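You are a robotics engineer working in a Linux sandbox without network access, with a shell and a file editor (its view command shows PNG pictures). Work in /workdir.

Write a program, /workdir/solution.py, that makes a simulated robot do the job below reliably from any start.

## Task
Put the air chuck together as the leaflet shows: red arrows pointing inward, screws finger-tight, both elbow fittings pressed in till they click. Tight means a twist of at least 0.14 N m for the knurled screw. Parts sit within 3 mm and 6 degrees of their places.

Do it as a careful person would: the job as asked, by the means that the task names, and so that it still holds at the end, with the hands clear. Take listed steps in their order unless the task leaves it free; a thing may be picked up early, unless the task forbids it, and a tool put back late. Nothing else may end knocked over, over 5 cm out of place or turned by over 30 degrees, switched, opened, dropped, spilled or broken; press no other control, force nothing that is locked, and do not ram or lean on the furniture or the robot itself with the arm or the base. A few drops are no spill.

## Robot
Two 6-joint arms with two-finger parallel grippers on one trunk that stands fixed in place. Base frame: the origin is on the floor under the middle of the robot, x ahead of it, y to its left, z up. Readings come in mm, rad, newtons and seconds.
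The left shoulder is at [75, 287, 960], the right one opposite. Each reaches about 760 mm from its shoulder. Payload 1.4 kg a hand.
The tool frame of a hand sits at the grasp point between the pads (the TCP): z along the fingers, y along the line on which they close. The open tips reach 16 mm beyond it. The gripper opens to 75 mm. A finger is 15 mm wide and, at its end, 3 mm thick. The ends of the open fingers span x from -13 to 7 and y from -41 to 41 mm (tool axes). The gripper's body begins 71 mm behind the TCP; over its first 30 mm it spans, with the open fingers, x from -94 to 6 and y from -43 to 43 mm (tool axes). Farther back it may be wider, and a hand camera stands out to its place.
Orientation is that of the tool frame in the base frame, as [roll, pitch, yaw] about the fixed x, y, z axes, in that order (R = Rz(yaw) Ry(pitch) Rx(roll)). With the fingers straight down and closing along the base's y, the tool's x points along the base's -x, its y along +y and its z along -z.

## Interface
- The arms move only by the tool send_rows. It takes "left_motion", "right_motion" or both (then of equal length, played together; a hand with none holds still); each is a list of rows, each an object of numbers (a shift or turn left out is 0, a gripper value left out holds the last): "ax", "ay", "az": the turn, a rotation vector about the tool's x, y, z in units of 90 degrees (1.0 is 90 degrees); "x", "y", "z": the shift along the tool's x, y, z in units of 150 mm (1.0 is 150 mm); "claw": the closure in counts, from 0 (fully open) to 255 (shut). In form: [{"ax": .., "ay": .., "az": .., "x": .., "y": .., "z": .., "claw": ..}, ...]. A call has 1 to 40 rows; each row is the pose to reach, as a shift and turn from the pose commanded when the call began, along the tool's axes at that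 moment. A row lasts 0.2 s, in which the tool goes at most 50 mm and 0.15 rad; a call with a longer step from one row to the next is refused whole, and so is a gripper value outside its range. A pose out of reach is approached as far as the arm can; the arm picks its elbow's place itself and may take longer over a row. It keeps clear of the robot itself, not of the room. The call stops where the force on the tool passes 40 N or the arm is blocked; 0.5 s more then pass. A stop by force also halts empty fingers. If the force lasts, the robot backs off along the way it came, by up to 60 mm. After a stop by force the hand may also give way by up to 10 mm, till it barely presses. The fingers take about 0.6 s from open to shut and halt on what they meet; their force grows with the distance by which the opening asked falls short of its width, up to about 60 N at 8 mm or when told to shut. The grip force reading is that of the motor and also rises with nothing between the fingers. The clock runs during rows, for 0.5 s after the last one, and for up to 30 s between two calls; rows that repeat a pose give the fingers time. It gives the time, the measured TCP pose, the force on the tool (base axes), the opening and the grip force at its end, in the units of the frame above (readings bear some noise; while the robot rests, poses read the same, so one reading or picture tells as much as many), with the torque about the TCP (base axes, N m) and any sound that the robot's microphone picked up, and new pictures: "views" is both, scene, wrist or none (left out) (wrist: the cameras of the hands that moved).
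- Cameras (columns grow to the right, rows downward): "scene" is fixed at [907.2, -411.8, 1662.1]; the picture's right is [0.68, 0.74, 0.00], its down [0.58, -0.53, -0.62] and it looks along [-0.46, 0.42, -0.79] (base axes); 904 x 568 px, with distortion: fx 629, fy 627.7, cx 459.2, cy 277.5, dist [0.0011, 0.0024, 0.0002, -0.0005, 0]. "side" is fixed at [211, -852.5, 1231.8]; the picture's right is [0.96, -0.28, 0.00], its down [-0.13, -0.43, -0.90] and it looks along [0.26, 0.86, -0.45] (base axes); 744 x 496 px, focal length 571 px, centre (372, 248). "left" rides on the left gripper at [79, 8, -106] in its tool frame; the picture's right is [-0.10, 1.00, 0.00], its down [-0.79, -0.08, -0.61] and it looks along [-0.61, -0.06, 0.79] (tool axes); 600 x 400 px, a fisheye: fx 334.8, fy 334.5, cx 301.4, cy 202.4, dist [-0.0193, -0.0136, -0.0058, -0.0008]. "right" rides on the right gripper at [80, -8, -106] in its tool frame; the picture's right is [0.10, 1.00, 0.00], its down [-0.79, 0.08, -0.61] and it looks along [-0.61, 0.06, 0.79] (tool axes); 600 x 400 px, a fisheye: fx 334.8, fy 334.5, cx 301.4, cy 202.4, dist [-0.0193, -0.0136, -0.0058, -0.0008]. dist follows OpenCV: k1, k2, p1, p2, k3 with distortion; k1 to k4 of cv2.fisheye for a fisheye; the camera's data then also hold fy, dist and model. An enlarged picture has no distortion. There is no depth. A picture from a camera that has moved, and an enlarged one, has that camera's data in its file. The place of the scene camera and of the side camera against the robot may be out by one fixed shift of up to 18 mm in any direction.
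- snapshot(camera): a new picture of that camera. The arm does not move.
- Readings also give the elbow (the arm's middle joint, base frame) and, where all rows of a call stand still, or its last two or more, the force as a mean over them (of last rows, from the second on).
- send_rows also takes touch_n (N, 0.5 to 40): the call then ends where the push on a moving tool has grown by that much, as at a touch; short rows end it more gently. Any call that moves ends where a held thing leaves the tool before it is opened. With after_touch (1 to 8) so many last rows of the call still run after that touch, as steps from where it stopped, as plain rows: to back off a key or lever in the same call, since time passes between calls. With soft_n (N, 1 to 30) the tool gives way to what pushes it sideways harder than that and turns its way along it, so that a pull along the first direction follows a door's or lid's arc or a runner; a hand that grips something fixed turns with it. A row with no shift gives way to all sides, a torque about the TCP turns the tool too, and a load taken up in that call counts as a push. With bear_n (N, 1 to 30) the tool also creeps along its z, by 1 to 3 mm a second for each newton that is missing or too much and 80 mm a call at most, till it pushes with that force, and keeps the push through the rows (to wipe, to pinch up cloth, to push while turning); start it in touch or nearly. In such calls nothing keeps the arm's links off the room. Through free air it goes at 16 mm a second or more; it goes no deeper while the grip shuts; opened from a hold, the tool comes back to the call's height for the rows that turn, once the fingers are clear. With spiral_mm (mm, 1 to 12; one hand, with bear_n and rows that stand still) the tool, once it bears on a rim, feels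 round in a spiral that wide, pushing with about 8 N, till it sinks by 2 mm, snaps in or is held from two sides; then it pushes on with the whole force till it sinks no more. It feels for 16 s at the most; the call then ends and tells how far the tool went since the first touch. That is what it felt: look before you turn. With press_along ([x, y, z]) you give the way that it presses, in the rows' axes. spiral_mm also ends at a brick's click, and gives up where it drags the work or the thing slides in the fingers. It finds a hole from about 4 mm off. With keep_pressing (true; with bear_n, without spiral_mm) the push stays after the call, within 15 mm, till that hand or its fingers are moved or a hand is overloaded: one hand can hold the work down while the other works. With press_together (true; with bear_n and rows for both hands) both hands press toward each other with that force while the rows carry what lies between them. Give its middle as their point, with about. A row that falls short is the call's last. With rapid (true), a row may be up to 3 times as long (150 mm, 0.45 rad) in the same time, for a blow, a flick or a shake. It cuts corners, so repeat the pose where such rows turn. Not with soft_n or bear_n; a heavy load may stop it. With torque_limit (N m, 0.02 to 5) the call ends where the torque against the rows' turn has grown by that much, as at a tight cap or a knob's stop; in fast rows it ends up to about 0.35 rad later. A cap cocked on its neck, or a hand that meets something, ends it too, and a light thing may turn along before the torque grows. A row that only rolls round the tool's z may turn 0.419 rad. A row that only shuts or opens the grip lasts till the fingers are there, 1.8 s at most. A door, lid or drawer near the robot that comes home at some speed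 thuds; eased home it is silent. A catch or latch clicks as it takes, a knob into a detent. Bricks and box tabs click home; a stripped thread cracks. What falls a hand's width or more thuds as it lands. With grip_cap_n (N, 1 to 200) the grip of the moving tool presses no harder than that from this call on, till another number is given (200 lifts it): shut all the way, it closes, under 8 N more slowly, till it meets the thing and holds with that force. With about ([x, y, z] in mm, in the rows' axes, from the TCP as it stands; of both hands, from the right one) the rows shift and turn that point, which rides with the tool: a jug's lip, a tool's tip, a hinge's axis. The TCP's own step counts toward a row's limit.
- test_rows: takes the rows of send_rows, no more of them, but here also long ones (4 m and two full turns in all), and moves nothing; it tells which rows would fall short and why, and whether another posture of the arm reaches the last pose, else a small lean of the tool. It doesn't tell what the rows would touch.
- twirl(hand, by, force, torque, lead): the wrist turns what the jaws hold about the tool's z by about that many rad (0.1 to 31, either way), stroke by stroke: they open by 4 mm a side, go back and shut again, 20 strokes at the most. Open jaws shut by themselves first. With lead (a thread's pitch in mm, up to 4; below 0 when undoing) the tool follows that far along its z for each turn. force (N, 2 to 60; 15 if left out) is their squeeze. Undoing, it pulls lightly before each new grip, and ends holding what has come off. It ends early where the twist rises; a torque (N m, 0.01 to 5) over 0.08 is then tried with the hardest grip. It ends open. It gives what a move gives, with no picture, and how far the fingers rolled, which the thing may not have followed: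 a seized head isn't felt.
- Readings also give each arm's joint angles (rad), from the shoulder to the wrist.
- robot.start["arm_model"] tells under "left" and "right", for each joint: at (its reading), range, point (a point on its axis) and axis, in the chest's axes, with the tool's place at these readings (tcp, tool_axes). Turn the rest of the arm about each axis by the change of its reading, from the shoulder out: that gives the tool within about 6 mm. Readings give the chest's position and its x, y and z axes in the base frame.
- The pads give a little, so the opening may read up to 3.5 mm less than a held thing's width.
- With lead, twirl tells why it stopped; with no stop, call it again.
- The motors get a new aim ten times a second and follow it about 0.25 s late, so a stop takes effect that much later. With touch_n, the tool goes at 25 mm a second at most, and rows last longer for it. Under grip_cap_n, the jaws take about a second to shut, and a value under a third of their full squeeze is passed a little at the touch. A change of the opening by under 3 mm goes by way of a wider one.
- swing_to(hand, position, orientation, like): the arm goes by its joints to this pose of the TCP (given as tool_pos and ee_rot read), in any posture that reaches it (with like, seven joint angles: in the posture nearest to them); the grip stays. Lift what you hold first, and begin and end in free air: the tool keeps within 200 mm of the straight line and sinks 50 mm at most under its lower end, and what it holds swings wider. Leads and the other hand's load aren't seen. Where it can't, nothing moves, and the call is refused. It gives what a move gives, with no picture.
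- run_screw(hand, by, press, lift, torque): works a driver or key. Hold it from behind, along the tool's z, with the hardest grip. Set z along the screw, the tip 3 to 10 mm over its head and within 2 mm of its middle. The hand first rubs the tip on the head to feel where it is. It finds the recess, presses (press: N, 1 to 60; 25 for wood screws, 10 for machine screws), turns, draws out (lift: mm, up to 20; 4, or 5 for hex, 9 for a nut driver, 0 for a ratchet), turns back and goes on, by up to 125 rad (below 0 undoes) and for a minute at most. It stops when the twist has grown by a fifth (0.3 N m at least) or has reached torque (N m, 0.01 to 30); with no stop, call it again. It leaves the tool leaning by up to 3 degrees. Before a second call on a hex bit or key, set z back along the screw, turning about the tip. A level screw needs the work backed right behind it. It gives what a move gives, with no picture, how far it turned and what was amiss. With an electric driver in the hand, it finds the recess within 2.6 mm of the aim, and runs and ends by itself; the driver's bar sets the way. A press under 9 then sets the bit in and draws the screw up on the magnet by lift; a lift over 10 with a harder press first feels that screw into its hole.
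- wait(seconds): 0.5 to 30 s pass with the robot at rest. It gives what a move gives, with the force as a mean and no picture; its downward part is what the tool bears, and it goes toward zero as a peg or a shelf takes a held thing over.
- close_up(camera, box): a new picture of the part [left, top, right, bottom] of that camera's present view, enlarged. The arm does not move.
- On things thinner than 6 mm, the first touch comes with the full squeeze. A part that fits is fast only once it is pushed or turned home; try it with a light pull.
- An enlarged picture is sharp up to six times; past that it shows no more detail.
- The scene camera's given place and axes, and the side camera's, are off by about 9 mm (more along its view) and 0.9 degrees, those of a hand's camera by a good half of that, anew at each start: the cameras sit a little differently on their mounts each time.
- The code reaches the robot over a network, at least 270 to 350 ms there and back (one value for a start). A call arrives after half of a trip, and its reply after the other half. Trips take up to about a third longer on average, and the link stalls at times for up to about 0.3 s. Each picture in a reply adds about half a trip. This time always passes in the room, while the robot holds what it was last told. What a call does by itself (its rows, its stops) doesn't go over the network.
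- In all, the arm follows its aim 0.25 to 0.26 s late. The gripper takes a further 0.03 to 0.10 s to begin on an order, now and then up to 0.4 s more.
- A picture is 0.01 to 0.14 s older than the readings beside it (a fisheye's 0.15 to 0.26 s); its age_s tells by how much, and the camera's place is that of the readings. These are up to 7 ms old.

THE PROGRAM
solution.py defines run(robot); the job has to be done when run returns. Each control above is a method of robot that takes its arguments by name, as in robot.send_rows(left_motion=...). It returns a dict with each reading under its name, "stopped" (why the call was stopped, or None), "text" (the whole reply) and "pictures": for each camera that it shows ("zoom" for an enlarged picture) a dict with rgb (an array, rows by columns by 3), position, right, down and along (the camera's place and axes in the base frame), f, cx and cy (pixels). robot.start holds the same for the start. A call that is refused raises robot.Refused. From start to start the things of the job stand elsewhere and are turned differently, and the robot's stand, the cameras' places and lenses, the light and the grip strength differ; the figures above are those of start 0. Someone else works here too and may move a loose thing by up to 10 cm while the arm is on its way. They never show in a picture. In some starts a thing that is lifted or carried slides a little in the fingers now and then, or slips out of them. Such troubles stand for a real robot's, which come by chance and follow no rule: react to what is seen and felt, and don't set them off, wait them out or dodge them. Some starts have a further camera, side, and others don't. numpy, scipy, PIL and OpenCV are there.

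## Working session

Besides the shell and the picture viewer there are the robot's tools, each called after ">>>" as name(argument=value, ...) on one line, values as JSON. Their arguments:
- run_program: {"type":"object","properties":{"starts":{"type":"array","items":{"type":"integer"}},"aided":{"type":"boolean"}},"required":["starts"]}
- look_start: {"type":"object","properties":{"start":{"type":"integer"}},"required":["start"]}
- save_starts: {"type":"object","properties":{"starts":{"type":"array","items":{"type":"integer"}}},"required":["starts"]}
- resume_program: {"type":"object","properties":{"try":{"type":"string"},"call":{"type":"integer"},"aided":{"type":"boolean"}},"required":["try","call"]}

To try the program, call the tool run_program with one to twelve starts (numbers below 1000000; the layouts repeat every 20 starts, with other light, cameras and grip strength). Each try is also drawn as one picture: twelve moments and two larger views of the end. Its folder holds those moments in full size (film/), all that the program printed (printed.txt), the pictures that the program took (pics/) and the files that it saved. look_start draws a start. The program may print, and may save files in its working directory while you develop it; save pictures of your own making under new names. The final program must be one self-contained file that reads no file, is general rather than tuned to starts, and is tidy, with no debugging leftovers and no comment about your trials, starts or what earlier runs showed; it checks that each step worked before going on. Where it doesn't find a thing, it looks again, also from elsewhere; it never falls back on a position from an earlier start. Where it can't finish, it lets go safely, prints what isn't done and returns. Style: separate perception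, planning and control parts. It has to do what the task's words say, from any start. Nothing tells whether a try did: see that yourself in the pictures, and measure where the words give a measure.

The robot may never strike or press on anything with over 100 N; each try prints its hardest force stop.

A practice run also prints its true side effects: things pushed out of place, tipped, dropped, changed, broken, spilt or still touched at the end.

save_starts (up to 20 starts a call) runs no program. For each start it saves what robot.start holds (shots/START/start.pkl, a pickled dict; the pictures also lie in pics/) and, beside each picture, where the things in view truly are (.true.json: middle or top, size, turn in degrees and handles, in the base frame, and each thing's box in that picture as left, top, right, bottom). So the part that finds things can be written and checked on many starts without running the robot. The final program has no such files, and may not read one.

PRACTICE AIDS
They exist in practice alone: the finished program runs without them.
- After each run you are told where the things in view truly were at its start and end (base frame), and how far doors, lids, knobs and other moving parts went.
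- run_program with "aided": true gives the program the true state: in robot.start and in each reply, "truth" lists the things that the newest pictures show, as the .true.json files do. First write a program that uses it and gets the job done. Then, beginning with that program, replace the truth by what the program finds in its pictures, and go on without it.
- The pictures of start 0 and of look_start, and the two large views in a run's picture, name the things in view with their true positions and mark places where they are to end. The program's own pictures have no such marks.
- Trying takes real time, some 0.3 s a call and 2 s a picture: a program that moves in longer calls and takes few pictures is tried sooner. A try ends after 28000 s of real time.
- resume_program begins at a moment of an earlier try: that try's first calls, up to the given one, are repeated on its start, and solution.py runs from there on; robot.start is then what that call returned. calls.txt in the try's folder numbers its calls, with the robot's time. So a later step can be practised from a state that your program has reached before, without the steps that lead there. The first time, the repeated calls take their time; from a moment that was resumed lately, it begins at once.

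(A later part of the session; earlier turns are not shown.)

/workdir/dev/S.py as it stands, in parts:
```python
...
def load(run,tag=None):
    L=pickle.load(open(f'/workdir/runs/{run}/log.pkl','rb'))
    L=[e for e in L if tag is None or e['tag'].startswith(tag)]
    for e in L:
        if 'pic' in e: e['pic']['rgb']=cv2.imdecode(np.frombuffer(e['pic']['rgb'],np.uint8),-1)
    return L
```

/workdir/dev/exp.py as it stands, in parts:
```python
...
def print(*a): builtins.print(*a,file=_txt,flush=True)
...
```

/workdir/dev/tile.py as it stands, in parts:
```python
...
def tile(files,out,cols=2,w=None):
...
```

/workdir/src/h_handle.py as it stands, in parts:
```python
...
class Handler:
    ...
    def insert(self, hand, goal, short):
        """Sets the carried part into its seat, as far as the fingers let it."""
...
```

```bash
cd /workdir && cat src/g_cell.py src/h_handle.py dev/h.py dev/x4.py dev/build.py dev/S.py dev/tile.py
```

```text
# ======================================================================================
# The work cell: both hands, what is known of the bench, and the ways to look and to travel
# ======================================================================================

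BODY = Body()


def ring_of_points(centre, radius, heights=(0,)):
    a = np.arange(12) * np.pi / 6
    return np.vstack([centre + np.c_[radius * np.cos(a), radius * np.sin(a), np.full(12, z)] for z in heights])


class Cell:
    def __init__(self, robot):
        self.left, self.right = self.hands = Hand(robot, 'left'), Hand(robot, 'right')
        self.left.other, self.right.other = self.right, self.left
        self.body = flat(560, 0, 804)
        self.loose, self.fitted = [], []

    def hand(self, side):
        return self.left if side == 'left' else self.right

    def level(self, z):
        return self.body[2, 3] + z

    def solids(self, but=None):
        """Everything known on the bench."""
        return [(BODY, self.body)] + [thing.solid for thing in self.fitted + self.loose if thing is not but]

    # ---- travelling

    def travel(self, hand, T, width=None, but=None):
        """Takes the tool to the pose T over everything on the bench; the other arm makes way if need be."""
        hand.fix = np.eye(4)
        points = Gripper(hand.width if width is None else width).hull(hand.model.mount)[::2]
        if hand.load:
            points = np.vstack([points, apply(hand.load.T, hand.load.kind.shape.edges(np.full(3, 300.0))[0])])
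        solids = self.solids(but) + [level_solid(self.level(TRAY))]
        path = plan_path(hand.model, hand.q, within_limits(hand.joints(T)), points, solids)
        gaps = [balls_gap(arm_balls(hand.model, q, 75), hand.other.balls) for q in path[::2]]
        if min(gaps) < min(gaps[0] - 3, 10) and not hand.other.load:
            self.park(hand.other)
        hand.follow(path[1:], width, 0.5 if hand.load else 0.85)

    def park(self, hand):
        self.travel(hand, self.lookout(hand), 75)

    def lookout(self, hand, out=330, aside=300, tilt=12):
        return pose((out, aside * hand.linkage.sign, self.level(156)), tool_turn(0, tilt))

    # ---- looking

    def view(self, hand, points):
        return View(hand.picture(points), hand.camera, hand.solids[:1] + hand.other.solids[:1])

    def register(self, hand, centre, radius, extra=()):
        """A view of the chuck round a point; the chuck's edges in it tell where the camera truly is."""
        view = self.view(hand, ring_of_points(centre, radius, (-0.3 * radius, 0.3 * radius)))
        covers = [thing for thing in self.fitted if thing.kind is COVER]
        chuck = Group([(BODY, np.eye(4))] + [(COVER.shape, inv(self.body) @ thing.T) for thing in covers])
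        others = [thing.solid for thing in self.fitted if thing.kind is not COVER] + list(extra)
        others += hand.solids[1:] + hand.other.solids[1:]
        prior = prior_about(self.body, pose(centre), 2.0, 0.4)
        fit = fit_shape(view, chuck, self.body, prior, 2.5, others)
        if fit.share < 0.68:
            starts = search_shape(view, chuck, self.body, 8, (0,), 1.0, others)
            fits = [fit_shape(view, chuck, self.body, prior / 4, 4, others, T) for T in starts]
            fit = max([fit, *fits], key=lambda f: f.share)
        correction = self.body @ inv(fit.T)
        say('  register', hand.side, 'share %.2f' % fit.share, fit.count, 'corr', apply(correction, centre) - centre, rotvec(correction) / DEG)  #DBG
        if fit.share > 0.5 and fit.count > 60:
            hand.fix = correction @ hand.fix
            view.camera = hand.camera
            view.blockers = hand.solids[:1] + hand.other.solids[:1]
            view.chuck = (chuck, self.body)  #DBG
            return view
        shot('register', view, [(chuck, fit.T)], others)  #DBG
        raise Failure('the chuck is not recognised')

    def watch(self, watcher, shape, T, shunned=()):
        """Puts a hand's camera where it sees a part across the other camera's line of sight."""
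        worker = watcher.other
        solids = self.solids() + worker.solids[:1] + [level_solid(self.level(TRAY))]
        solids = [solid for solid in solids if solid[1] is not T]
        tool = plan_look(watcher.model, shape, T, solids, worker.balls, worker.camera[:3, 3], shunned)
        if tool is None:
            raise Failure('there is no place to watch from')
        say(' watch from', tool[:3, 3], heading_of(tool), 180 - tilt_of(tool))  #DBG
        self.travel(watcher, tool, 75)

    # ---- calibration

    def sight_fingers(self, hand, calibration):
        """Finds where the camera sits on the hand from its own fingers."""
        T, info, mount = np.eye(4), spread(8, 0.5), hand.model.mount
        for width, span in ((75, 8), (25, 0)):
            hand.set_jaws(width)
            corners = [(0, -width / 2 - 22, 20), (0, width / 2 + 22, 20), (7, 0, -30), (16, 0, 32)]
            view = View(hand.picture(apply(hand.T, corners)), mount)
            offsets = {(a * 0.7 - c * 0.6, b, a * 0.6 + c * 0.8) for a in (-span, 0, span) for b in (-span, 0, span)
                       for c in (-span, 0, span)}
            fit = max((fit_shape(view, Fingertips(width), T, info, 2 + span / 2, start=shifted(T, d)) for d in offsets),
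                      key=lambda f: f.share)
            say('tips', hand.side, width, fit.share, untwist(fit.T) * [1, 1, 1, 57, 57, 57])  #DBG
            if fit.share < 0.7:
                return False
            T, info = fit.T, info + fit.info
        calibration.add_seat(hand.side, inv(T) @ mount, info)
        return True

    def sight_body(self, hand, calibration, span):
        """Adds a sighting of the chuck body, which may be span mm off its supposed place."""
        view = self.view(hand, ring_of_points(apply(self.body, (-10, 0, 0)), 85 + span / 2, (0, -35)))
        wide = span > 30
        starts = search_shape(view, BODY, self.body, span, range(-12, 13, 3) if wide else (-2, 0, 2), 4 if wide else 2,
                              keep=5 if wide else 3)
        fit = max((fit_shape(view, BODY, T, spread(15, 4), 8 if wide else 4) for T in starts), key=lambda f: f.share)
        say('body', hand.side, 'share %.2f' % fit.share, fit.count, 'off', untwist(inv(self.body) @ fit.T) * [1, 1, 1, 57, 57, 57])  #DBG
        if fit.share < 0.68:
            shot('body', view, [(BODY, fit.T)])  #DBG
            return False
        calibration.add(hand.side, hand.q, hand.strain, inv(fit.T) @ view.camera, fit.info)
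        self.body = calibration.body
        return True

    def calibrate(self):
        """Finds the chuck body, and from several sides of it the errors of both arms."""
        calibration = Calibration({hand.side: hand.model for hand in self.hands}, self.body[:3, 3])
        for hand in self.hands:
            hand.follow([hand.joints(self.lookout(hand, 380, 300, 0))], 75)
        stations = [(260, -30, 40, 10), (220, -85, 25, 10), (220, 12, 28, 10), (170, -30, 22, 0), (200, -55, 38, 15),
                    (300, -5, 30, 0), (260, -60, 30, 15), (240, -15, 35, 15), (200, -45, 28, 10)]
        for hand in self.hands:
            for aside in (300, 380, 220):
                if self.sight_fingers(hand, calibration):
                    break
                self.travel(hand, self.lookout(hand, 420, aside, 10))
            else:
                raise Failure(f'the {hand.side} camera does not find its fingers')
            sightings = 0
            for distance, heading, elevation, above in stations:
                T = look_pose(hand.model, self.body[:3, 3], distance, heading * hand.linkage.sign, elevation, above)
                if sightings < 6 and hand.model.room(T) > 0.02:
                    self.travel(hand, T, 75)
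                    sightings += self.sight_body(hand, calibration, 18 if sightings else 80)
            if sightings < 4:
                raise Failure('the chuck body is not found')
            self.park(hand)
        say('calibrated', calibration.place, *[h.model.values * np.r_[[1e3] * 18, 1, 1, 1, 1e3, 1e3, 1e3] for h in self.hands], sep='\n')  #DBG

    # ---- finding loose parts

    def survey(self, hand, kinds, station=(330, 300, 12), reach=(320, 740, 90, 540)):
        """Looks over one half of the bench and notes the parts of these kinds that it sees."""
        sign = hand.linkage.sign
        self.travel(hand, self.lookout(hand, *station), 75)
        area = (*reach[:2], *sorted(sign * np.array(reach[2:])))
        view = self.view(hand, [(x, y, self.level(TRAY)) for x in area[:2] for y in area[2:]])
        for kind in kinds:
            self.loose = [thing for thing in self.loose if thing.kind is not kind or thing.T[1, 3] * sign < 0]
            support = [level_solid(self.level(TRAY if kind is SCREW else kind.level) - 1)]
            box = area if kind.big else (area[0], 530, *area[2:])
            poses = scan(view, kind, pose((0, 0, self.level(kind.level))), box, support, 3 if kind.big else 8)
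            for fit in sorted((refine(view, kind, T, support) for T in poses), key=lambda f: -f.share):
                thing = Thing(kind, fit.T, fit.share)
                taken = clearance(apply(fit.T, kind.marks), self.solids()) < 4
                if fit.share > (0.42 if kind.big else 0.62) and fit.count > 40 and not taken:
                    self.loose.append(thing)
        say('survey', *[(t.kind.name, round(t.share, 2), *t.T[:3, 3].round().tolist(), round(float(yaw_of(t.T)))) for t in self.loose])  #DBG
        shot('survey', view, [t.solid for t in self.loose])  #DBG


# ======================================================================================
# Handling: taking a part up, bringing it over its seat, and setting it in
# ======================================================================================


class Handler:
    def __init__(self, cell):
        self.cell = cell

    def support(self, thing):
        """The surface that a loose thing lies on."""
        lift = {SCREW: 12, RING: -14, COVER: -14}.get(thing.kind, 0)
        return level_solid(thing.T[2, 3] + lift)

    def look_at(self, hand, thing, span):
        """Measures a loose thing anew with the hand's own camera."""
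        shape = thing.kind.shape
        view = self.cell.view(hand, ring_of_points(thing.middle, shape.radius + span + 4, (-12, 12)))
        others = [(Slab(), shifted(self.support(thing)[1], -UP))] + self.cell.solids(thing)
        fit = refine(view, thing.kind, thing.T, others, span, 10 if span > 4 else 0, 3)
        say(' look', thing.kind.name, 'share %.2f' % fit.share, fit.count, 'moved', fit.T[:3, 3] - thing.T[:3, 3], 'yaw %.1f' % yaw_of(fit.T))  #DBG
        shot('look', view, [(shape, fit.T)], others)  #DBG
        if fit.share < 0.52:
            self.cell.loose.remove(thing)
            raise Failure(f'the {thing.kind.name} is not where it was')
        thing.update(fit, view.camera[:3, 3])

    def take(self, thing, move):
        """Grips a loose thing and lifts it."""
        cell, kind, hold = self.cell, thing.kind, move.hold
        hand = cell.hand(move.side)
        thing.T = move.start

        def tool(lift=0.0):
            level = pose(thing.T[:3, 3], yawed(yaw_of(thing.T @ inv(move.start))) @ move.start[:3, :3])
            return shifted(level @ move.grip, UP * lift)

        cell.travel(hand, tool(55), min(hold.opening + 20, 75))
        self.look_at(hand, thing, 8)
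        hand.move(tool(25), hold.opening)
        for _ in range(4):
            hand.move(tool(), pace=0.2)
            self.look_at(hand, thing, 3)
            off = hand.T[:3, :3].T @ (tool()[:3, 3] - hand.T[:3, 3])
            say(' grasp off', off, rotvec(inv(hand.T) @ tool()) / DEG)  #DBG
            if norm(off) < 1.8:
                break
            hand.rise(6)
        hand.set_jaws(0, kind.squeeze)
        say(' gripped', hand.width)  #DBG
        if abs(hand.width + 1 - hold.width) > 3.5:
            hand.set_jaws(hold.opening)
            hand.rise(40)
            cell.loose.remove(thing)
            raise Failure(f'the {kind.name} is not in the fingers')
        seen = inv(hand.T) @ thing.T
        tip = apply(seen, hold.point)
        square = turned(inv(move.grip), [0, rotvec(seen @ move.grip)[1], 0], FINGERTIP)
        hand.load = Thing(kind, shifted(square, (tip - FINGERTIP) * [1, 0, 1]))
        cell.loose.remove(thing)
        hand.rise(32)

    def measure(self, hand, both=True):
        """Measures the carried part against the chuck, with its own camera and the other hand's."""
        cell, load = self.cell, hand.load
        centre = apply(hand.carried, load.kind.shape.middle)
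        radius = max(load.kind.shape.radius + 14, 55)
        views = [cell.register(h, centre - UP * 8, radius) for h in ([hand, hand.other] if both else [hand])]
        for view in views:
            view.blockers = hand.solids[:1] + hand.other.solids[:1]
        prior = prior_about(hand.carried, hand.T @ pose(FINGERTIP), [2, 0.5, 2], [1, 3, 1])
        starts = [hand.carried]
        fit = fit_shape(views, load.kind.shape, hand.carried, prior, 2.5, cell.solids())
        if fit.share < 0.65:
            starts = [shifted(turned(hand.carried, hand.T[:3, 1] * a * DEG, apply(hand.T, FINGERTIP)), hand.T[:3, :3] @ d)
                      for a in (-8, 0, 8) for d in ((0, 0, 0), (3, 0, 0), (-3, 0, 0), (0, 0, 3), (0, 0, -3))]
            fits = [fit_shape(views, load.kind.shape, hand.carried, prior / 4, 3, cell.solids(), T) for T in starts]
            fit = max([fit, *fits], key=lambda f: f.share)
        say(' measure share %.2f' % fit.share, fit.count, 'change', untwist(inv(hand.carried) @ fit.T) * [1, 1, 1, 57, 57, 57])  #DBG
        for view in views:  #DBG
            shot('measure', view, [(load.kind.shape, fit.T), view.chuck], cell.solids()[1:])  #DBG
        if fit.share < 0.4:
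            raise Failure(f'the {load.kind.name} is not seen in the fingers')
        load.T = inv(hand.T) @ fit.T

    def landing(self, hand, foot, height):
        """Where a point of the tool comes down to this height if the shoulder alone moves; and the Jacobian."""
        point = apply(hand.T, foot)
        J = hand.linkage.jacobian(hand.q + hand.model.values[:6], point)[:3]
        return point + J[:, 1] * (height - point[2]) / J[2, 1], J - np.outer(J[:, 1], J[2] / J[2, 1]), J

    def approach(self, hand, mouth, gap=5.0):
        """Brings the part gap mm over the pose mouth, on the line along which the shoulder alone lowers it."""
        for _ in range(3):
            J = hand.linkage.jacobian(hand.joints(mouth @ inv(hand.load.T)), mouth[:3, 3])[:3, 1]
            over = shifted(mouth, J / J[2] * gap)
            if hand.carried[2, 3] < over[2, 3] + 5:
                hand.rise(over[2, 3] + 8 - hand.carried[2, 3])
            hand.move(over @ inv(hand.load.T), pace=0.2)
            off, turn = self.errors(hand, mouth)
            say(' approach off', off, 'turn', turn, 'height %.1f' % (hand.carried[2, 3] - mouth[2, 3]))  #DBG
            if norm(off) < 3 and norm(turn) < 1.5 and hand.carried[2, 3] > mouth[2, 3] + 1.2:
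                return

    def errors(self, hand, mouth):
        """By how much the part would miss the pose mouth: level shift (mm) and turn (degrees)."""
        point = self.landing(hand, hand.load.T[:3, 3], mouth[2, 3])[0]
        return (mouth[:3, 3] - point)[:2], rotvec(mouth @ inv(hand.carried)) / DEG

    def trim(self, hand, mouth, play):
        """Turns two wrist joints a little, till the part would come down on the pose mouth."""
        for _ in range(8):
            off = self.errors(hand, mouth)[0]
            say('  trim off', off)  #DBG
            if norm(off) < play:
                return
            J = self.landing(hand, hand.load.T[:3, 3], mouth[2, 3])[1][:2, 3:5]
            step = np.linalg.solve(J.T @ J + 100 * np.eye(2), J.T @ off)
            step[np.abs(step) * np.linalg.norm(J, axis=0) < play / 2] = 0
            hand.nudge(np.r_[0, 0, 0, step, 0])

    def land(self, hand, height):
        """Lowers the part to this height with the shoulder alone."""
        J = self.landing(hand, hand.load.T[:3, 3], height)[2]
        hand.nudge(np.eye(6)[1] * (height - hand.carried[2, 3]) / J[2, 1], free=False)

    def insert(self, hand, goal, short):
        """Sets the carried part into its seat, as far as the fingers let it."""
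        cell, kind = self.cell, hand.load.kind
        mouth = shifted(goal, UP * kind.depth)
        rim = cell.level(0) if kind is SPRING else mouth[2, 3]
        over = shifted(mouth, UP * (rim - mouth[2, 3] + 14))
        cell.travel(hand, over @ inv(hand.load.T))
        cell.watch(hand.other, kind.shape, hand.carried)
        for attempt in range(6):
            self.measure(hand)
            self.approach(hand, mouth)
            if kind is SPRING:
                cell.register(hand, apply(hand.carried, (0, 0, 45)), 70)
            else:
                self.measure(hand)
            self.trim(hand, mouth, kind.play)
            self.land(hand, mouth[2, 3] - 1.5)
            say(' landed', apply(inv(goal), hand.carried[:3, 3]), rotvec(inv(goal) @ hand.carried) / DEG)  #DBG
            foot = hand.load.T[:3, 3]
            for sway in (0.6, 1.5):
                hand.press(foot, 2.0, sway, 1, max(hand.carried[2, 3] - goal[2, 3] - short, 0) * (sway < 1))
                left = hand.carried[2, 3] - goal[2, 3] - short
                say(' pressed', apply(inv(goal), hand.carried[:3, 3]), rotvec(inv(goal) @ hand.carried) / DEG)  #DBG
                if left < 1.8:
                    hand.relax()
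                    say(' relaxed', apply(inv(goal), hand.carried[:3, 3]))  #DBG
                    return
            hand.relax()
            hand.rise(over[2, 3] - hand.carried[2, 3])
        raise Failure(f'the {kind.name} does not go in')

    def let_go(self, hand, spare, rise):
        """Opens the fingers by spare mm a side and lifts them off; returns the thing as it was let go."""
        thing = Thing(hand.load.kind, hand.carried)
        hand.load = None
        hand.relax()
        hand.set_jaws(hand.width + 1 + 2 * spare)
        hand.rise(rise)
        return thing

    def inspect(self, hand, thing):
        """Measures a thing in the chuck with both cameras; returns the share of its edges that were found."""
        cell, shape = self.cell, thing.kind.shape
        cell.park(hand.other)
        solids = cell.solids() + [level_solid(cell.level(Body.BENCH))]
        tool = plan_look(hand.model, shape, thing.T, solids, hand.other.balls)
        cell.travel(hand, tool, 75)
        cell.watch(hand.other, shape, thing.T)
        views = [cell.register(h, thing.middle, max(shape.radius + 14, 65), [thing.solid]) for h in cell.hands]
        starts = [shifted(thing.T, UP * z) for z in (0, 2.5, 5)]
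        fits = [fit_shape(views, shape, T, spread(2, 3), 2.5, cell.solids()) for T in starts]
        fit = max(fits, key=lambda f: f.share)
        say(' inspect share %.2f' % fit.share, fit.count, untwist(inv(thing.T) @ fit.T) * [1, 1, 1, 57, 57, 57])  #DBG
        for view in views:  #DBG
            shot('inspect', view, [(shape, fit.T), view.chuck], cell.solids()[1:])  #DBG
        return fit


# ---- development harness (not part of the final program)
import pickle,traceback,base64,zlib,time as _time,os
np.set_printoptions(precision=2,suppress=True,linewidth=220)
_f=open('log.txt','w');_N=dict(calls=0,t=0,pic=0,t0=_time.time());VIEWS=[]
def say(*a,sep=' '): print('[%d %.0f]'%(_N['calls'],_N['t']),*a,sep=sep,file=_f,flush=True)
class Counted:
    def __init__(s,r): s.r=r;s.start=r.start
    def __getattr__(s,k):
        if k.startswith('__'): raise AttributeError(k)
        def call(**kw):
            _N['calls']+=1;r=getattr(s.r,k)(**kw);_N['t']=r.get('t',_N['t'])
            if r.get('sound') or 'sound' in r.get('text',''): say('SOUND',[l for l in r['text'].splitlines() if 'sound' in l])
            return r
        return call
def shot(tag,view,items,others=()):
    _N['pic']+=1;im=np.ascontiguousarray(np.clip((view.rgb/255.)**.75*255,0,255).astype('u1'))
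    for it,col in zip(items,[(255,0,255),(0,255,0)]+[(0,255,255),(255,255,0)]*20):
        P,D,W=visible_edges(view,*it,[i for i in items if i is not it]+list(others))
        for u in view.project(apply(it[1],P)): cv2.circle(im,(int(u[0]*16),int(u[1]*16)),13,col,-1,cv2.LINE_AA,4)
    cv2.imwrite('s%03d.jpg'%_N['pic'],im[...,::-1],[cv2.IMWRITE_JPEG_QUALITY,85]);say('   shot',_N['pic'],tag)
    pk=lambda L:[(type(s).__name__,getattr(s,'width',None),T) for s,T in L]
    VIEWS.append(dict(n=_N['pic'],tag=tag,jpg=cv2.imencode('.jpg',view.rgb,[cv2.IMWRITE_JPEG_QUALITY,95])[1].tobytes(),f=view.f,centre=view.centre,camera=view.camera,blockers=pk(view.blockers),items=pk(items),others=pk(others)))
_HK=('q','aim','leads','way','fix','width')
def _th(t): return t and (t.kind.name,{k:v for k,v in vars(t).items() if k!='kind'})
def _un(t):
    if not t: return None
    o=Thing([k for k in KINDS if k.name==t[0]][0],None);vars(o).update(t[1]);return o
def checkpoint(cell,name):
    s=dict(calls=_N['calls'],cell={k:v for k,v in vars(cell).items() if k not in('left','right','hands','loose','fitted')},loose=[_th(t) for t in cell.loose],fitted=[_th(t) for t in cell.fitted],
        hands=[dict({k:getattr(h,k) for k in _HK},lens=h.lens,frame=h.frame,mount=h.model.nominal_mount,values=h.model.values,load=_th(h.load)) for h in cell.hands])
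    pickle.dump(s,open('cp_%s.pkl'%name,'wb'));say('CHECKPOINT',name,'real %.0f'%(_time.time()-_N['t0']))
def restore(robot):
    s=pickle.loads(zlib.decompress(base64.b64decode(STATE)));cell=Cell.__new__(Cell);vars(cell).update(s['cell']);_N['calls']=s['calls'];hs=[]
    for side,d in zip(('left','right'),s['hands']):
        h=Hand.__new__(Hand);h.robot,h.side=robot,side;h.model=ArmModel(side,d['mount']);h.model.values=d['values'];h.linkage=h.model.linkage;h.lens,h.frame=d['lens'],d['frame']
        for k in _HK: setattr(h,k,d[k])
        h.load=_un(d['load']);hs.append(h)
    cell.left,cell.right=cell.hands=tuple(hs);hs[0].other,hs[1].other=hs[1],hs[0]
    cell.loose=[_un(t) for t in s['loose']];cell.fitted=[_un(t) for t in s['fitted']];return cell
def run(robot):
    robot=Counted(robot)
    try: exp(restore(robot) if STATE else Cell(robot))
    except Exception: say(traceback.format_exc());print(traceback.format_exc()[-500:])
    pickle.dump(VIEWS,open('views.pkl','wb'))
def one(cell,kind,g,pickfrom=None):
    H=Handler(cell);th=min([t for t in cell.loose if t.kind is kind],key=lambda t:abs(t.T[1,3]));side='left' if th.T[1,3]>0 else 'right';hand=cell.hand(side);goal=cell.body@g
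    m=plan_move(side,hand.model,kind,th.T,[goal@l for l in kind.likenesses()],usual_grips(kind),cell.solids(th)+[H.support(th)],cell.solids(th),kind.depth+(55 if kind is SPRING else 14))
    say('PLAN',kind.name,'sc %.2f tilt %.0f pick hd %.0f place hd %.0f'%(m.score,180-tilt_of(m.grip),heading_of(m.start@m.grip),heading_of(m.goal@m.grip)),m.hold.width,m.spare)
    H.take(th,m);checkpoint(cell,'held%d'%len(cell.fitted));H.insert(hand,m.goal,m.hold.short);t=H.let_go(hand,m.spare,kind.depth+(50 if kind is SPRING else 25));t.T=m.goal
    f=H.inspect(hand,t);cell.fitted.append(t);checkpoint(cell,'done%d'%len(cell.fitted))
def exp(cell):
    if not STATE:
        cell.calibrate();cell.survey(cell.left,KINDS[:4]);cell.survey(cell.right,KINDS[4:]);checkpoint(cell,'survey')
    for i in(0,2): one(cell,SPRING,flat(*Body.POCKETS[i],-49))
"""build.py [files] [cp=runs/X/cp_name.pkl] | final"""
import sys,glob,base64,zlib,pickle
src=''.join(open(f).read() for f in sorted(glob.glob('/workdir/src/*.py')));state=''
if sys.argv[1:]==['final']: src=''.join(l for l in src.splitlines(True) if not l.rstrip().endswith('#DBG'))
else:
    src+=open('/workdir/dev/h.py').read()
    for f in sys.argv[1:]:
        if f.startswith('cp='):
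            raw=open(f[3:],'rb').read();state=base64.b64encode(zlib.compress(raw)).decode();print('resume at call',pickle.loads(raw)['calls'])
        else: src+='\n'+open(f).read()
    src+='\nSTATE=%r\n'%state
open('/workdir/solution.py','w').write(src);compile(src,'solution.py','exec');print(len(src.splitlines()),'lines')
"""loads all src parts into this namespace, plus drawing helpers"""
import sys,glob,pickle,time,json,os
sys.path.insert(0,'/workdir/dev')
for _f in sorted(glob.glob('/workdir/src/*.py')): exec(compile(open(_f).read(),_f,'exec'))
from tile import tile
np.set_printoptions(precision=2,suppress=True,linewidth=200)
def bright(rgb,g=.7): return np.clip((rgb/255.)**g*255,0,255).astype('u1')
def draw(view,items,s=1,others=(),size=10,cols=[(0,255,0),(255,0,255),(0,255,255),(255,255,0)]):
    im=cv2.resize(bright(view.rgb),None,fx=s,fy=s,interpolation=cv2.INTER_CUBIC)
    for it,col in zip(items,cols*9):
        shape,T=it
        P,D,W=visible_edges(view,shape,T,[i for i in items if i is not it]+list(others))
        for u in view.project(apply(T,P)):
            u=(u+.5)*s-.5;cv2.circle(im,(int(u[0]*16),int(u[1]*16)),size,col,-1,cv2.LINE_AA,4)
    return im
def load(run,tag=None):
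    L=pickle.load(open(f'/workdir/runs/{run}/log.pkl','rb'))
    L=[e for e in L if tag is None or e['tag'].startswith(tag)]
    for e in L:
        if 'pic' in e: e['pic']['rgb']=cv2.imdecode(np.frombuffer(e['pic']['rgb'],np.uint8),-1)
    return L
import sys
from PIL import Image, ImageDraw
def tile(files,out,cols=2,w=None):
    ims=[Image.open(f).convert('RGB') if isinstance(f,str) else Image.fromarray(f) for f in files]
    if w: ims=[i.resize((w,int(i.height*w/i.width)),Image.LANCZOS) for i in ims]
    W=max(i.width for i in ims);rows=[ims[i:i+cols] for i in range(0,len(ims),cols)]
    H=[max(i.height for i in r) for r in rows]
    o=Image.new('RGB',(W*min(cols,len(ims)),sum(H)));y=0;k=0
    for r,h in zip(rows,H):
        for c,i in enumerate(r):
            o.paste(i,(c*W,y))
            if isinstance(files[k],str): ImageDraw.Draw(o).text((c*W+3,y+3),files[k].split('/')[-1],fill=(255,255,0))
            k+=1
        y+=h
    o.save(out)
if __name__=='__main__':
    d=sys.argv[1];cols=int(sys.argv[2]);w=int(sys.argv[3])
    tile([f'{d}/{f}.png' for f in sys.argv[4:]],'/workdir/dev/t.png',cols,w or None)
```

```bash
cd /workdir && sed -n '/CHECKPOINT survey/,$p' runs/012_start3/log.txt | cut -c1-190; ls runs/012_start3 runs/012_start0; python -c "
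import sys;sys.path.insert(0,'dev')
from tile import tile
tile(['runs/012_start0/s003.jpg','runs/012_start0/s004.jpg'],'dev/t.png',2,600)"
```

```text
[40 118] CHECKPOINT survey real 222
[40 118] PLAN spring sc 2.92 tilt 40 pick hd -60 place hd -22 16 4.0
[41 145]    follow left err [-0.72 -0.77  9.63 -6.26  0.2  -3.53] way [-1.  1.  1. -1. -1. -1.] run [ -245.37   307.4    235.1   -563.43  -661.96 -1210.78]
[42 145]  look spring share 0.79 42 moved [ 1.03 -0.87 -0.83] yaw -60.0
[42 145]    shot 3 look
[43 148]    follow left err [ 1.25 -1.47 -1.03  1.68 -3.2  -1.25] way [ 1.  1.  1. -1. -1.  1.] run [   3.24   81.88   32.66 -119.94   -0.96    7.93]
[44 151]    follow left err [-0.67  3.78 -0.52 -1.72 -2.09  1.64] way [ 1.  1.  1. -1.  1.  1.] run [   3.81   75.6    26.84 -101.56    6.3     1.27]
[45 151]  look spring share 0.52 60 moved [ 1.42 -1.25 -2.42] yaw -55.0
[45 151]    shot 4 look
[45 151]  grasp off [-0.35 -0.01  1.52] [-3.27  0.1  -3.57]
[46 154]  gripped 13.8
[47 156]    follow left err [ 1.55  1.72  1.95 -1.    0.18  1.47] way [ 0.87 -1.   -1.    1.    0.49  1.  ] run [ -0.13 -94.66 -34.52 127.87  -0.51   0.02]
[47 156] CHECKPOINT held0 real 254
[48 164]    follow left err [ 0.37 -9.94  1.39  3.23 -0.43 -0.13] way [ 1.  1.  1. -1.  1.  1.] run [ -0.   813.96  33.47 -59.84 778.84  -0.  ]
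[48 164]  watch from [ 565.2  -134.52  909.38] 75.0 49.29999999999998
[49 169]    follow right err [ 1.55  4.34 -8.11  3.68 -0.18  2.  ] way [ 1.  1. -1. -1. -1. -1.] run [ 146.42  795.87 -765.97 -266.19 -771.   -986.  ]
[50 169]   register left share 0.90 413 corr [-0.14  0.51 -0.76] [ 0.08  0.03 -0.04]
[51 169]   register right share 0.89 427 corr [-0.26 -0.42  2.04] [ 0.14 -0.21 -0.06]
[51 169]  measure share 0.70 76 change [-0.87  0.03 -1.44 -0.29 -2.93  0.01]
[51 169]    shot 5 measure
[51 169]    shot 6 measure
[52 174]    follow left err [ 1.29 -3.08 13.34 -7.64 -2.23  1.43] way [ 0.29  1.    1.   -1.   -0.98  1.  ] run [  0.04 158.63  46.16 -71.58   0.02   2.39]
[52 174]  approach off [1.2  0.66] turn [-0.05 -0.13  0.03] height 2.9
[53 174]   register left share 0.90 294 corr [-0.86 -0.01 -0.09] [-0.03  0.11 -0.13]
[53 174]   trim off [2.12 0.71]
[54 177]    nudge [ 0.    0.    0.   -7.21  8.98  0.  ] err [ 0.57  1.3  -6.04 -1.43 -3.11  0.1 ]
[54 177]   trim off [-0.19  2.41]
[55 179]    nudge [ 0.    0.    0.    6.35 10.06  0.  ] err [-0.74  2.24 -3.43  5.04 -3.75 -0.23]
[55 179]   trim off [ 0.28 -0.46]
[56 181]    nudge [ 0.    0.    0.   -2.22 -1.25  0.  ] err [-0.26 -0.87  0.07  2.59 -8.66 -0.11]
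[56 181]   trim off [1.29 0.81]
[57 183]    nudge [ 0.    0.    0.   -3.55  7.15  0.  ] err [ 0.1  -2.12  3.11 -0.03 -2.53  0.21]
[57 183]   trim off [0.72 0.27]
[58 185]    nudge [ 0.    0.    0.   -2.39  3.17  0.  ] err [ 1.41  1.04 -1.51 -2.82  5.95  0.09]
[58 185]   trim off [-0.67  0.76]
[59 187]    nudge [0.   0.   0.   4.55 1.48 0.  ] err [-0.3   2.22 -4.01  0.24 -1.19 -0.2 ]
[59 187]   trim off [-0.54  0.58]
[60 189]    nudge [0.   0.   0.   3.56 0.   0.  ] err [-0.3  -3.15  7.55 -7.22 -0.06 -0.06]
[60 189]   trim off [-0.25 -0.09]
[61 191]    nudge [ 0.   10.07  0.    0.    0.    0.  ] err [ 1.   -3.27 -6.85 12.39  0.65  0.18]
[61 191]  landed [-1.11 -0.95  6.3 ] [0.61 0.4  0.12]
[62 194]  pressed [-0.68 -1.75 -1.15] [0.62 0.38 0.12]
[63 195]  relaxed [-0.67 -1.54 -1.28]
[66 201]    follow left err [  0.09  18.89 -20.01  14.43   3.15   1.75] way [ 0.46 -1.   -1.    1.    1.    1.  ] run [   0.18  -48.19 -126.43  172.93    0.02    0.02]
[67 206]    follow right err [ 0.31 -2.56  2.07  0.74  3.1   2.09] way [-1. -1.  1.  1.  1.  1.] run [-152.08 -808.46  776.18  259.79  771.44  982.48]
[68 212]    follow left err [ -1.39   7.73 -13.73  17.25   4.24   5.26] way [-1. -1.  1.  1. -1. -1.] run [-112.85 -117.93  130.04  166.99 -402.39 -672.4 ]
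[68 212]  watch from [ 529.71 -133.95  913.21] 59.99999999999999 29.299999999999983
[69 217]    follow right err [-2.71 -6.21  5.76  1.96  0.77  2.54] way [ 1.    1.   -1.    0.37 -1.   -1.  ] run [ 277.03  717.44 -738.81   -0.08 -350.5  -700.66]
[70 217]   register left share 0.89 541 corr [-0.34 -0.33 -0.05] [ 0.08 -0.02 -0.01]
[71 217]   register right share 0.92 596 corr [-0.12  0.37  1.25] [ 0.11 -0.06 -0.1 ]
[71 217]  inspect share 0.83 97 [-0.43 -0.05  0.49  1.24  0.79 -0.01]
[71 217]    shot 7 inspect
[71 217]    shot 8 inspect
[71 217] CHECKPOINT done1 real 338
[71 217] PLAN spring sc 2.45 tilt 40 pick hd -50 place hd -82 16 3.174822358297302
[72 226]    follow left err [ 1.91 -6.63 -0.77  3.98  4.1  -4.44] way [-1. -1.  1. -1. -1. -1.] run [-853.32 -798.93 1403.86 -424.49 -391.75 -659.66]
[73 226]  look spring share 0.78 43 moved [ 0.22 -0.07 -0.98] yaw -50.0
[73 226]    shot 9 look
[74 229]    follow left err [-1.6   7.18 -2.75  5.06 -2.93  1.32] way [-1.  1.  1. -1. -1.  1.] run [  -2.91   87.98   44.72 -127.59   -4.06    4.75]
[75 231]    follow left err [ 0.55  2.35  0.9  -2.93  0.82 -0.96] way [ 0.6   1.    1.   -1.    1.   -0.34] run [   1.6    66.25   28.45 -103.94    3.05   -1.34]
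[76 231]  look spring share 0.52 60 moved [ 1.96 -0.72 -1.71] yaw -45.9
[76 231]    shot 10 look
[76 231]  grasp off [-1.24 -0.12  1.86] [-2.54  0.13 -2.95]
[77 234]    follow left err [ 0.88 -1.7   1.97 -2.4   3.17  0.46] way [ 0.82 -1.   -1.    1.    1.   -0.4 ] run [  0.22 -19.86  -5.87  23.86   0.08  -0.07]
[78 237]    follow left err [ 0.89 -1.32  5.96 -6.53  5.53  3.51] way [ 1.  1.  1. -1.  1.  1.] run [  12.16    8.77   43.5  -103.16   20.9    97.3 ]
[79 237]  look spring share 0.52 60 moved [ 0.4  -0.21 -1.11] yaw -50.2
[79 237]    shot 11 look
[79 237]  grasp off [-0.75  1.05  0.82] [ 3.06 -0.36  3.31]
[80 239]  gripped 14.9
[81 242]    follow left err [ 0.99 -2.74  1.83 -3.29  2.77  3.65] way [ 1. -1. -1.  1.  1.  1.] run [  0.41 -98.82 -33.65 130.54   2.21   0.22]
[81 242] CHECKPOINT held1 real 370
[82 250]    follow left err [ -0.02 -28.15  23.23 -12.8    2.6    1.49] way [ 1.   -1.    1.   -1.    0.99  1.  ] run [  -0.    -44.36  105.54 -115.82   -0.01   -0.  ]
[82 250]  watch from [ 532.61 -124.88  949.74] 75.0 29.299999999999983
[83 254]    follow right err [ 2.44  3.7  -4.79  6.47 -1.26  1.3 ] way [ 1.  1. -1.  1. -1. -1.] run [   7.56  133.86 -376.37  345.61  -86.41 -267.03]
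[84 254]   register left share 0.94 426 corr [-2.51  2.01 -1.38] [ 0.2  -0.04 -0.04]
[85 254]   register right share 0.91 747 corr [-0.19  0.08  0.66] [-0.01 -0.05 -0.11]
[85 254]  measure share 0.64 71 change [-1.49 -0.05  0.4  -0.08  3.77 -0.  ]
[85 254]    shot 12 measure
[85 254]    shot 13 measure
[86 260]    follow left err [  0.61  -1.44 -13.12  15.48   4.81  -3.98] way [-0.86  1.    1.   -1.   -0.93  1.  ] run [   0.14   35.62  234.29 -283.56    0.07   14.13]
[86 260]  approach off [ 0.22 -0.84] turn [-0.27  0.22  0.08] height 8.8
[87 260]   register left share 0.90 354 corr [ 1.51 -0.79  0.65] [0.03 0.07 0.07]
[87 260]   trim off [-1.06 -0.16]
[88 263]    nudge [ 0.    0.    0.    3.11 -3.55  0.  ] err [-0.28  1.21  2.84  1.42  3.25  0.18]
[88 263]   trim off [ 0.12 -0.94]
[89 265]    nudge [ 0.    0.    0.   -3.69 -4.33  0.  ] err [-0.38 -1.01  9.64 -7.39  1.61  1.33]
[89 265]   trim off [-0.18 -0.49]
[90 267]    nudge [ 0.    0.    0.   -1.1  -2.88  0.  ] err [-0.3   2.37 -4.95  2.89  1.14  0.18]
[90 267]   trim off [-0.3  -0.32]
[91 269]    nudge [ 0.   12.69  0.    0.    0.    0.  ] err [ 0.36  2.04 -0.69 -0.73  1.74 -0.12]
[91 269]  landed [-0.63 -0.01  2.34] [-0.86  0.79  0.02]
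[92 272]  pressed [-0.1   0.29 -1.83] [-0.83  0.59 -0.13]
[93 273]  relaxed [ 0.64  0.35 -2.08]
[96 279]    follow left err [-1.32 12.51  8.68 -4.91 -6.32  0.01] way [-1.   -1.   -1.    1.   -1.    0.61] run [  -1.42  -54.31 -113.26  166.28   -0.11   -0.39]
[97 284]    follow right err [-0.92  2.94 -2.96 -0.94 -1.69  0.23] way [-1. -1.  1.  1.  1.  1.] run [-286.27 -849.65 1122.25   11.17  434.44  964.78]
[98 289]    follow left err [-2.97 17.05 -1.95 -7.14 -4.53 -1.61] way [ 1. -1.  1.  1.  1.  1.] run [ 105.59 -238.28   93.09  286.56  537.67  612.43]
[98 289]  watch from [ 552.63 -175.69  913.21] 90.0 29.299999999999983
[99 296]    follow right err [ 0.73 -1.46  9.36 -4.65  2.33  4.33] way [ 1.  1. -1.  1. -1. -1.] run [  163.36  1065.37 -1388.97   445.37  -503.46 -1383.31]
[100 296]   register left share 0.89 606 corr [ 0.74 -0.56 -0.67] [ 0.17 -0.03  0.03]
[101 296]   register right share 0.93 631 corr [-0.63  0.67  0.75] [ 0.15 -0.02 -0.17]
[101 296]  inspect share 0.95 55 [-0.59  0.77  0.37 -0.04  0.34  0.01]
[101 296]    shot 14 inspect
[101 296]    shot 15 inspect
[101 296] CHECKPOINT done2 real 455
runs/012_start0:
calls.txt
cp_survey.pkl
film
film.png
log.txt
pics
printed.txt
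s001.jpg
s002.jpg
s003.jpg
s004.jpg
solution.py
views.pkl

runs/012_start3:
calls.txt
cp_done1.pkl
cp_done2.pkl
cp_held0.pkl
cp_held1.pkl
cp_survey.pkl
film
film.png
log.txt
pics
printed.txt
s001.jpg
s002.jpg
s003.jpg
s004.jpg
s005.jpg
s006.jpg
s007.jpg
s008.jpg
s009.jpg
s010.jpg
s011.jpg
s012.jpg
s013.jpg
s014.jpg
s015.jpg
solution.py
views.pkl
```

View /workdir/dev/t.png

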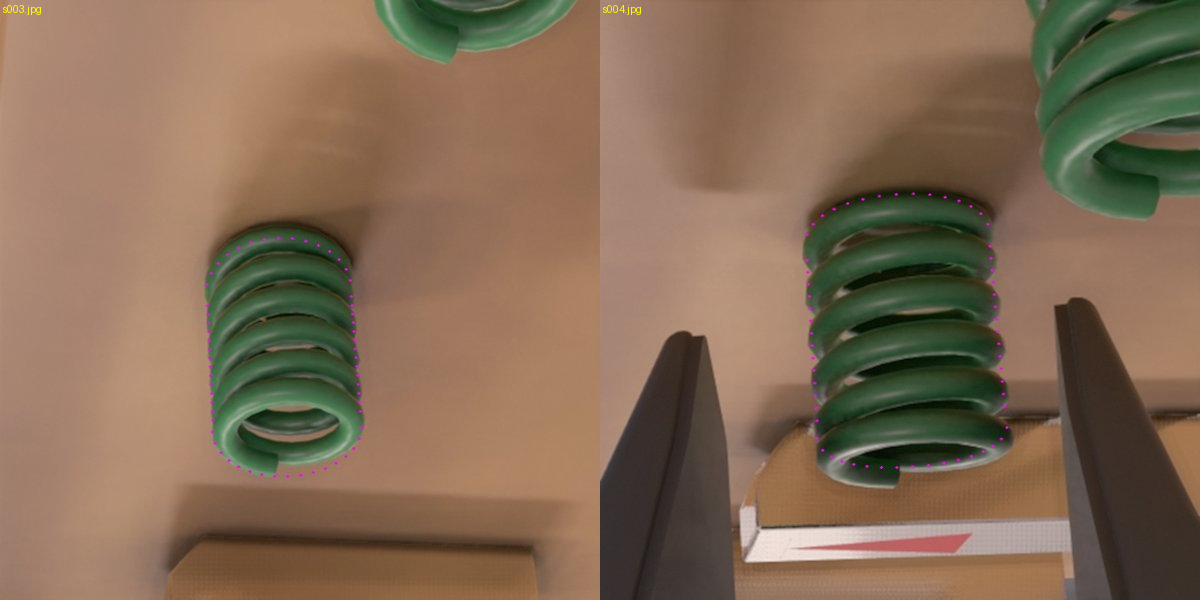

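```bash
cd /workdir && cat dev/pf.py; cat dev/p1.py | head -40; python - <<'E'
import json,glob
f=sorted(glob.glob('shots/3/pics/*scene*.true.json'))[0]
d=json.load(open(f))
print(type(d))
for t in (d if isinstance(d,list) else d.get('things',d)):
    print(t if isinstance(t,str) else {k:v for k,v in t.items() if k!='box'})
E
```

```text
from S import *
def parfit(make,d,free,groups,widths,prior,sig=2.0,quiet=False):
    """groups: dicts with views, T (updated), T0, optional others. make(d,view)->shape"""
    d=dict(d);d0=dict(d);n=len(free)
    for wmm in widths:
        H=np.eye(n)/sig**2;g=-np.array([d[k]-d0[k] for k in free])/sig**2;sh=[];keep=[]
        for G in groups:
            M=np.zeros((6+n,6+n));b=np.zeros(6+n);T=G['T'];pr=G.get('prior',prior)
            for w in G['views']:
                S=make(d,w);eye=apply(inv(T),w.camera[:3,3]);P,D,W=S.edges(eye);k=in_sight(w,apply(T,P),[(S,T),*w.blockers,*G.get('others',())])
                if k.sum()<5: continue
                uv,nn,J=project_edges(w,T,P[k],D[k]);B=np.array([np.sum(J[:,:3]*(make({**d,f:d[f]+1e-6},w).edges(eye)[0]-P)[k],1)/1e-6 for f in free]).reshape(n,k.sum()).T
                width=max(wmm*w.f/norm(eye-S.middle),.7)
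                e,sure=match(*edge_peaks(w,S.cue,uv,nn,int(2.5*width+2),.7 if width<3 else 1.4),np.zeros(len(uv)),width);wt=sure*W[k]/(1+.5*width)**2
                A=np.c_[J,B];M+=A.T@(A*wt[:,None]);b+=A.T@(wt*e);sh.append(sure.mean()/.75)
                if len(groups)>20: w.kept={}
            b[:6]-=pr@untwist(inv(G['T0'])@T);Mi=np.linalg.inv(M[:6,:6]+pr)
            H+=M[6:,6:]-M[6:,:6]@Mi@M[:6,6:];g+=b[6:]-M[6:,:6]@Mi@b[:6];keep.append((Mi,M[:6,6:],b[:6]))
        x=np.linalg.solve(H,g)
        for G,(Mi,C,b) in zip(groups,keep): G['T']=G['T']@twist(Mi@(b-C@x))
        for k,v in zip(free,x): d[k]=round(float(d[k]+v),3)
    if not quiet: print('share',np.round(sh,2),'\n',{k:round(d[k],2) for k in free},'\nsd',np.sqrt(np.diag(np.linalg.inv(H))))
    return d
def undistort(p,f=520):
    g=(np.arange(600)+.5-300)/f;X,Y=np.meshgrid(g,g);r=np.hypot(X,Y);th=np.arctan(r);k=p['dist']
    s=th*(1+k[0]*th**2+k[1]*th**4+k[2]*th**6+k[3]*th**8)/r
    return dict(p,rgb=cv2.remap(p['rgb'],(p['cx']-.5+p['f']*X*s).astype('f4'),(p['cy']-.5+p['fy']*Y*s).astype('f4'),cv2.INTER_CUBIC),f=f,cx=300,cy=300)
from S import *
st=pickle.load(open('/workdir/shots/0/start.pkl','rb'))
M={s:ArmModel(s,inv(read_pose(st,s))@camera_pose(st['pictures'][s])) for s in('left','right')}
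B=flat(564,1,804);body=[(Body(),B)]
G=dict(spring=[flat(*p,-49) for p in Body.POCKETS],piston=[flat(0,0,-29)],slide=[flat(0,41,-12,90),flat(0,-41,-12,-90)],ring=[flat(0,0,-6)],cover=[flat(0,0,0)],
 screw=[flat(*p,-7) for p in Body.SCREW_HOLES],block=[flat(0,0,0,a)@flat(42,0,5) for a in(0,90,180,270)],elbow=[flat(*p,-30) for p in Body.PORTS])
for start in map(int,sys.argv[1:]):
    tr=json.load(open(f'/workdir/shots/{start}/pics/000_scene.true.json'))['things'];loose=[]
    for t in tr:
        k=[k for k in KINDS if k.name==t['name'].split()[-1]]
        if k: loose.append(Thing(k[0],flat(*t['centre'][:2],t['foot_top_z'][0],t['yaw']+(90 if k[0] is COVER else 0))))
    bl=[t for t in loose if t.kind is BLOCK]
    for i in(1.1,2.2): loose.append(Thing(ELBOW,shifted(bl[-1].T,(bl[-1].T-bl[-2].T)[:3,3]*i)))
    fitted=[]
    for k in(SPRING,PISTON,SLIDE,RING,COVER,SCREW,BLOCK,ELBOW):
        for g in G[k.name]:
            th=[t for t in loose if t.kind is k][0];loose.remove(th);side='left' if th.T[1,3]>0 else 'right';t0=time.time()
            m=plan_move(side,M[side],k,th.T,[B@g@l for l in k.likenesses()],usual_grips(k),[t.solid for t in loose]+[level_solid(max(th.T[2,3],758 if k is SCREW else 0)-(14 if k in(RING,COVER) else 0))],body+fitted,k.let_go,k.mouth+(50 if k is SPRING else 10))
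            if m: print(start,k.name,g[:2,3].round(),'sc %.2f tilt %.0f pick hd %.0f place hd %.0f'%(m.score,180-tilt_of(m.grip),heading_of(m.start@m.grip),heading_of(m.goal@m.grip)),m.hold.point.round(),m.hold.width,'spare %.1f'%m.spare,'room %.2f %.2f'%(M[side].room(m.start@m.grip),M[side].room(m.goal@m.grip)),'%.1fs'%(time.time()-t0))
            else: print(start,k.name,g[:2,3],'NONE')
            fitted.append((k.shape,B@g))
<class 'dict'>
{'name': 'green spring', 'centre': [382.0, 425.0, 768.0], 'size': [16.0, 16.0, 20.0], 'yaw': -87.0, 'tilt': 0, 'foot_top_z': [758.0, 778.0]}
{'name': 'green spring', 'centre': [384.0, 370.0, 768.0], 'size': [16.0, 16.0, 20.0], 'yaw': -87.0, 'tilt': 0, 'foot_top_z': [758.0, 778.0]}
{'name': 'green spring', 'centre': [387.0, 315.0, 768.0], 'size': [16.0, 16.0, 20.0], 'yaw': -87.0, 'tilt': 0, 'foot_top_z': [758.0, 778.0]}
{'name': 'bronze piston', 'centre': [689.0, 373.0, 748.0], 'size': [99.0, 99.0, 17.0], 'yaw': -81.0, 'tilt': 0, 'foot_top_z': [740.0, 757.0]}
{'name': 'wedge slide', 'centre': [414.0, 257.0, 764.0], 'size': [52.0, 16.0, 12.0], 'yaw': 7.0, 'tilt': 0, 'foot_top_z': [758.0, 770.0]}
{'name': 'wedge slide', 'centre': [416.0, 205.0, 764.0], 'size': [52.0, 16.0, 12.0], 'yaw': -1.0, 'tilt': 0, 'foot_top_z': [758.0, 770.0]}
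{'name': 'red seal ring', 'centre': [622.0, 204.0, 757.0], 'size': [153.0, 153.0, 6.0], 'yaw': -101.0, 'tilt': 0, 'foot_top_z': [754.0, 760.0]}
{'name': 'chuck cover', 'centre': [638.0, -250.0, 759.0], 'size': [150.0, 150.0, 10.0], 'yaw': -76.0, 'tilt': 0, 'foot_top_z': [754.0, 764.0]}
{'name': 'locating block', 'centre': [383.0, -186.0, 769.0], 'size': [24.0, 12.0, 23.0], 'yaw': 11.0, 'tilt': 0, 'foot_top_z': [758.0, 781.0]}
{'name': 'locating block', 'centre': [390.0, -229.0, 769.0], 'size': [24.0, 12.0, 23.0], 'yaw': 5.0, 'tilt': 0, 'foot_top_z': [758.0, 781.0]}
{'name': 'locating block', 'centre': [396.0, -273.0, 769.0], 'size': [24.0, 12.0, 23.0], 'yaw': 11.0, 'tilt': 0, 'foot_top_z': [758.0, 781.0]}
{'name': 'locating block', 'centre': [402.0, -317.0, 770.0], 'size': [24.0, 12.0, 23.0], 'yaw': 5.0, 'tilt': 0, 'foot_top_z': [758.0, 781.0]}
{'name': 'knurled screw', 'centre': [441.0, -193.0, 761.0], 'size': [20.0, 20.0, 30.0], 'yaw': -82.0, 'tilt': 0, 'foot_top_z': [746.0, 776.0]}
{'name': 'knurled screw', 'centre': [451.0, -262.0, 761.0], 'size': [20.0, 20.0, 30.0], 'yaw': -82.0, 'tilt': 0, 'foot_top_z': [746.0, 776.0]}
{'name': 'knurled screw', 'centre': [461.0, -331.0, 761.0], 'size': [20.0, 20.0, 30.0], 'yaw': -82.0, 'tilt': 0, 'foot_top_z': [746.0, 776.0]}
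{'name': 'knurled screw', 'centre': [471.0, -401.0, 761.0], 'size': [20.0, 20.0, 30.0], 'yaw': -82.0, 'tilt': 0, 'foot_top_z': [746.0, 776.0]}
```

```bash
cd /workdir && python -c "
import sys;sys.path.insert(0,'dev')
from tile import tile
tile(['runs/012_start3/s%03d.jpg'%i for i in (5,6,7,8,12,13)],'dev/t.png',3,500)"
```

```text
(no output)
```

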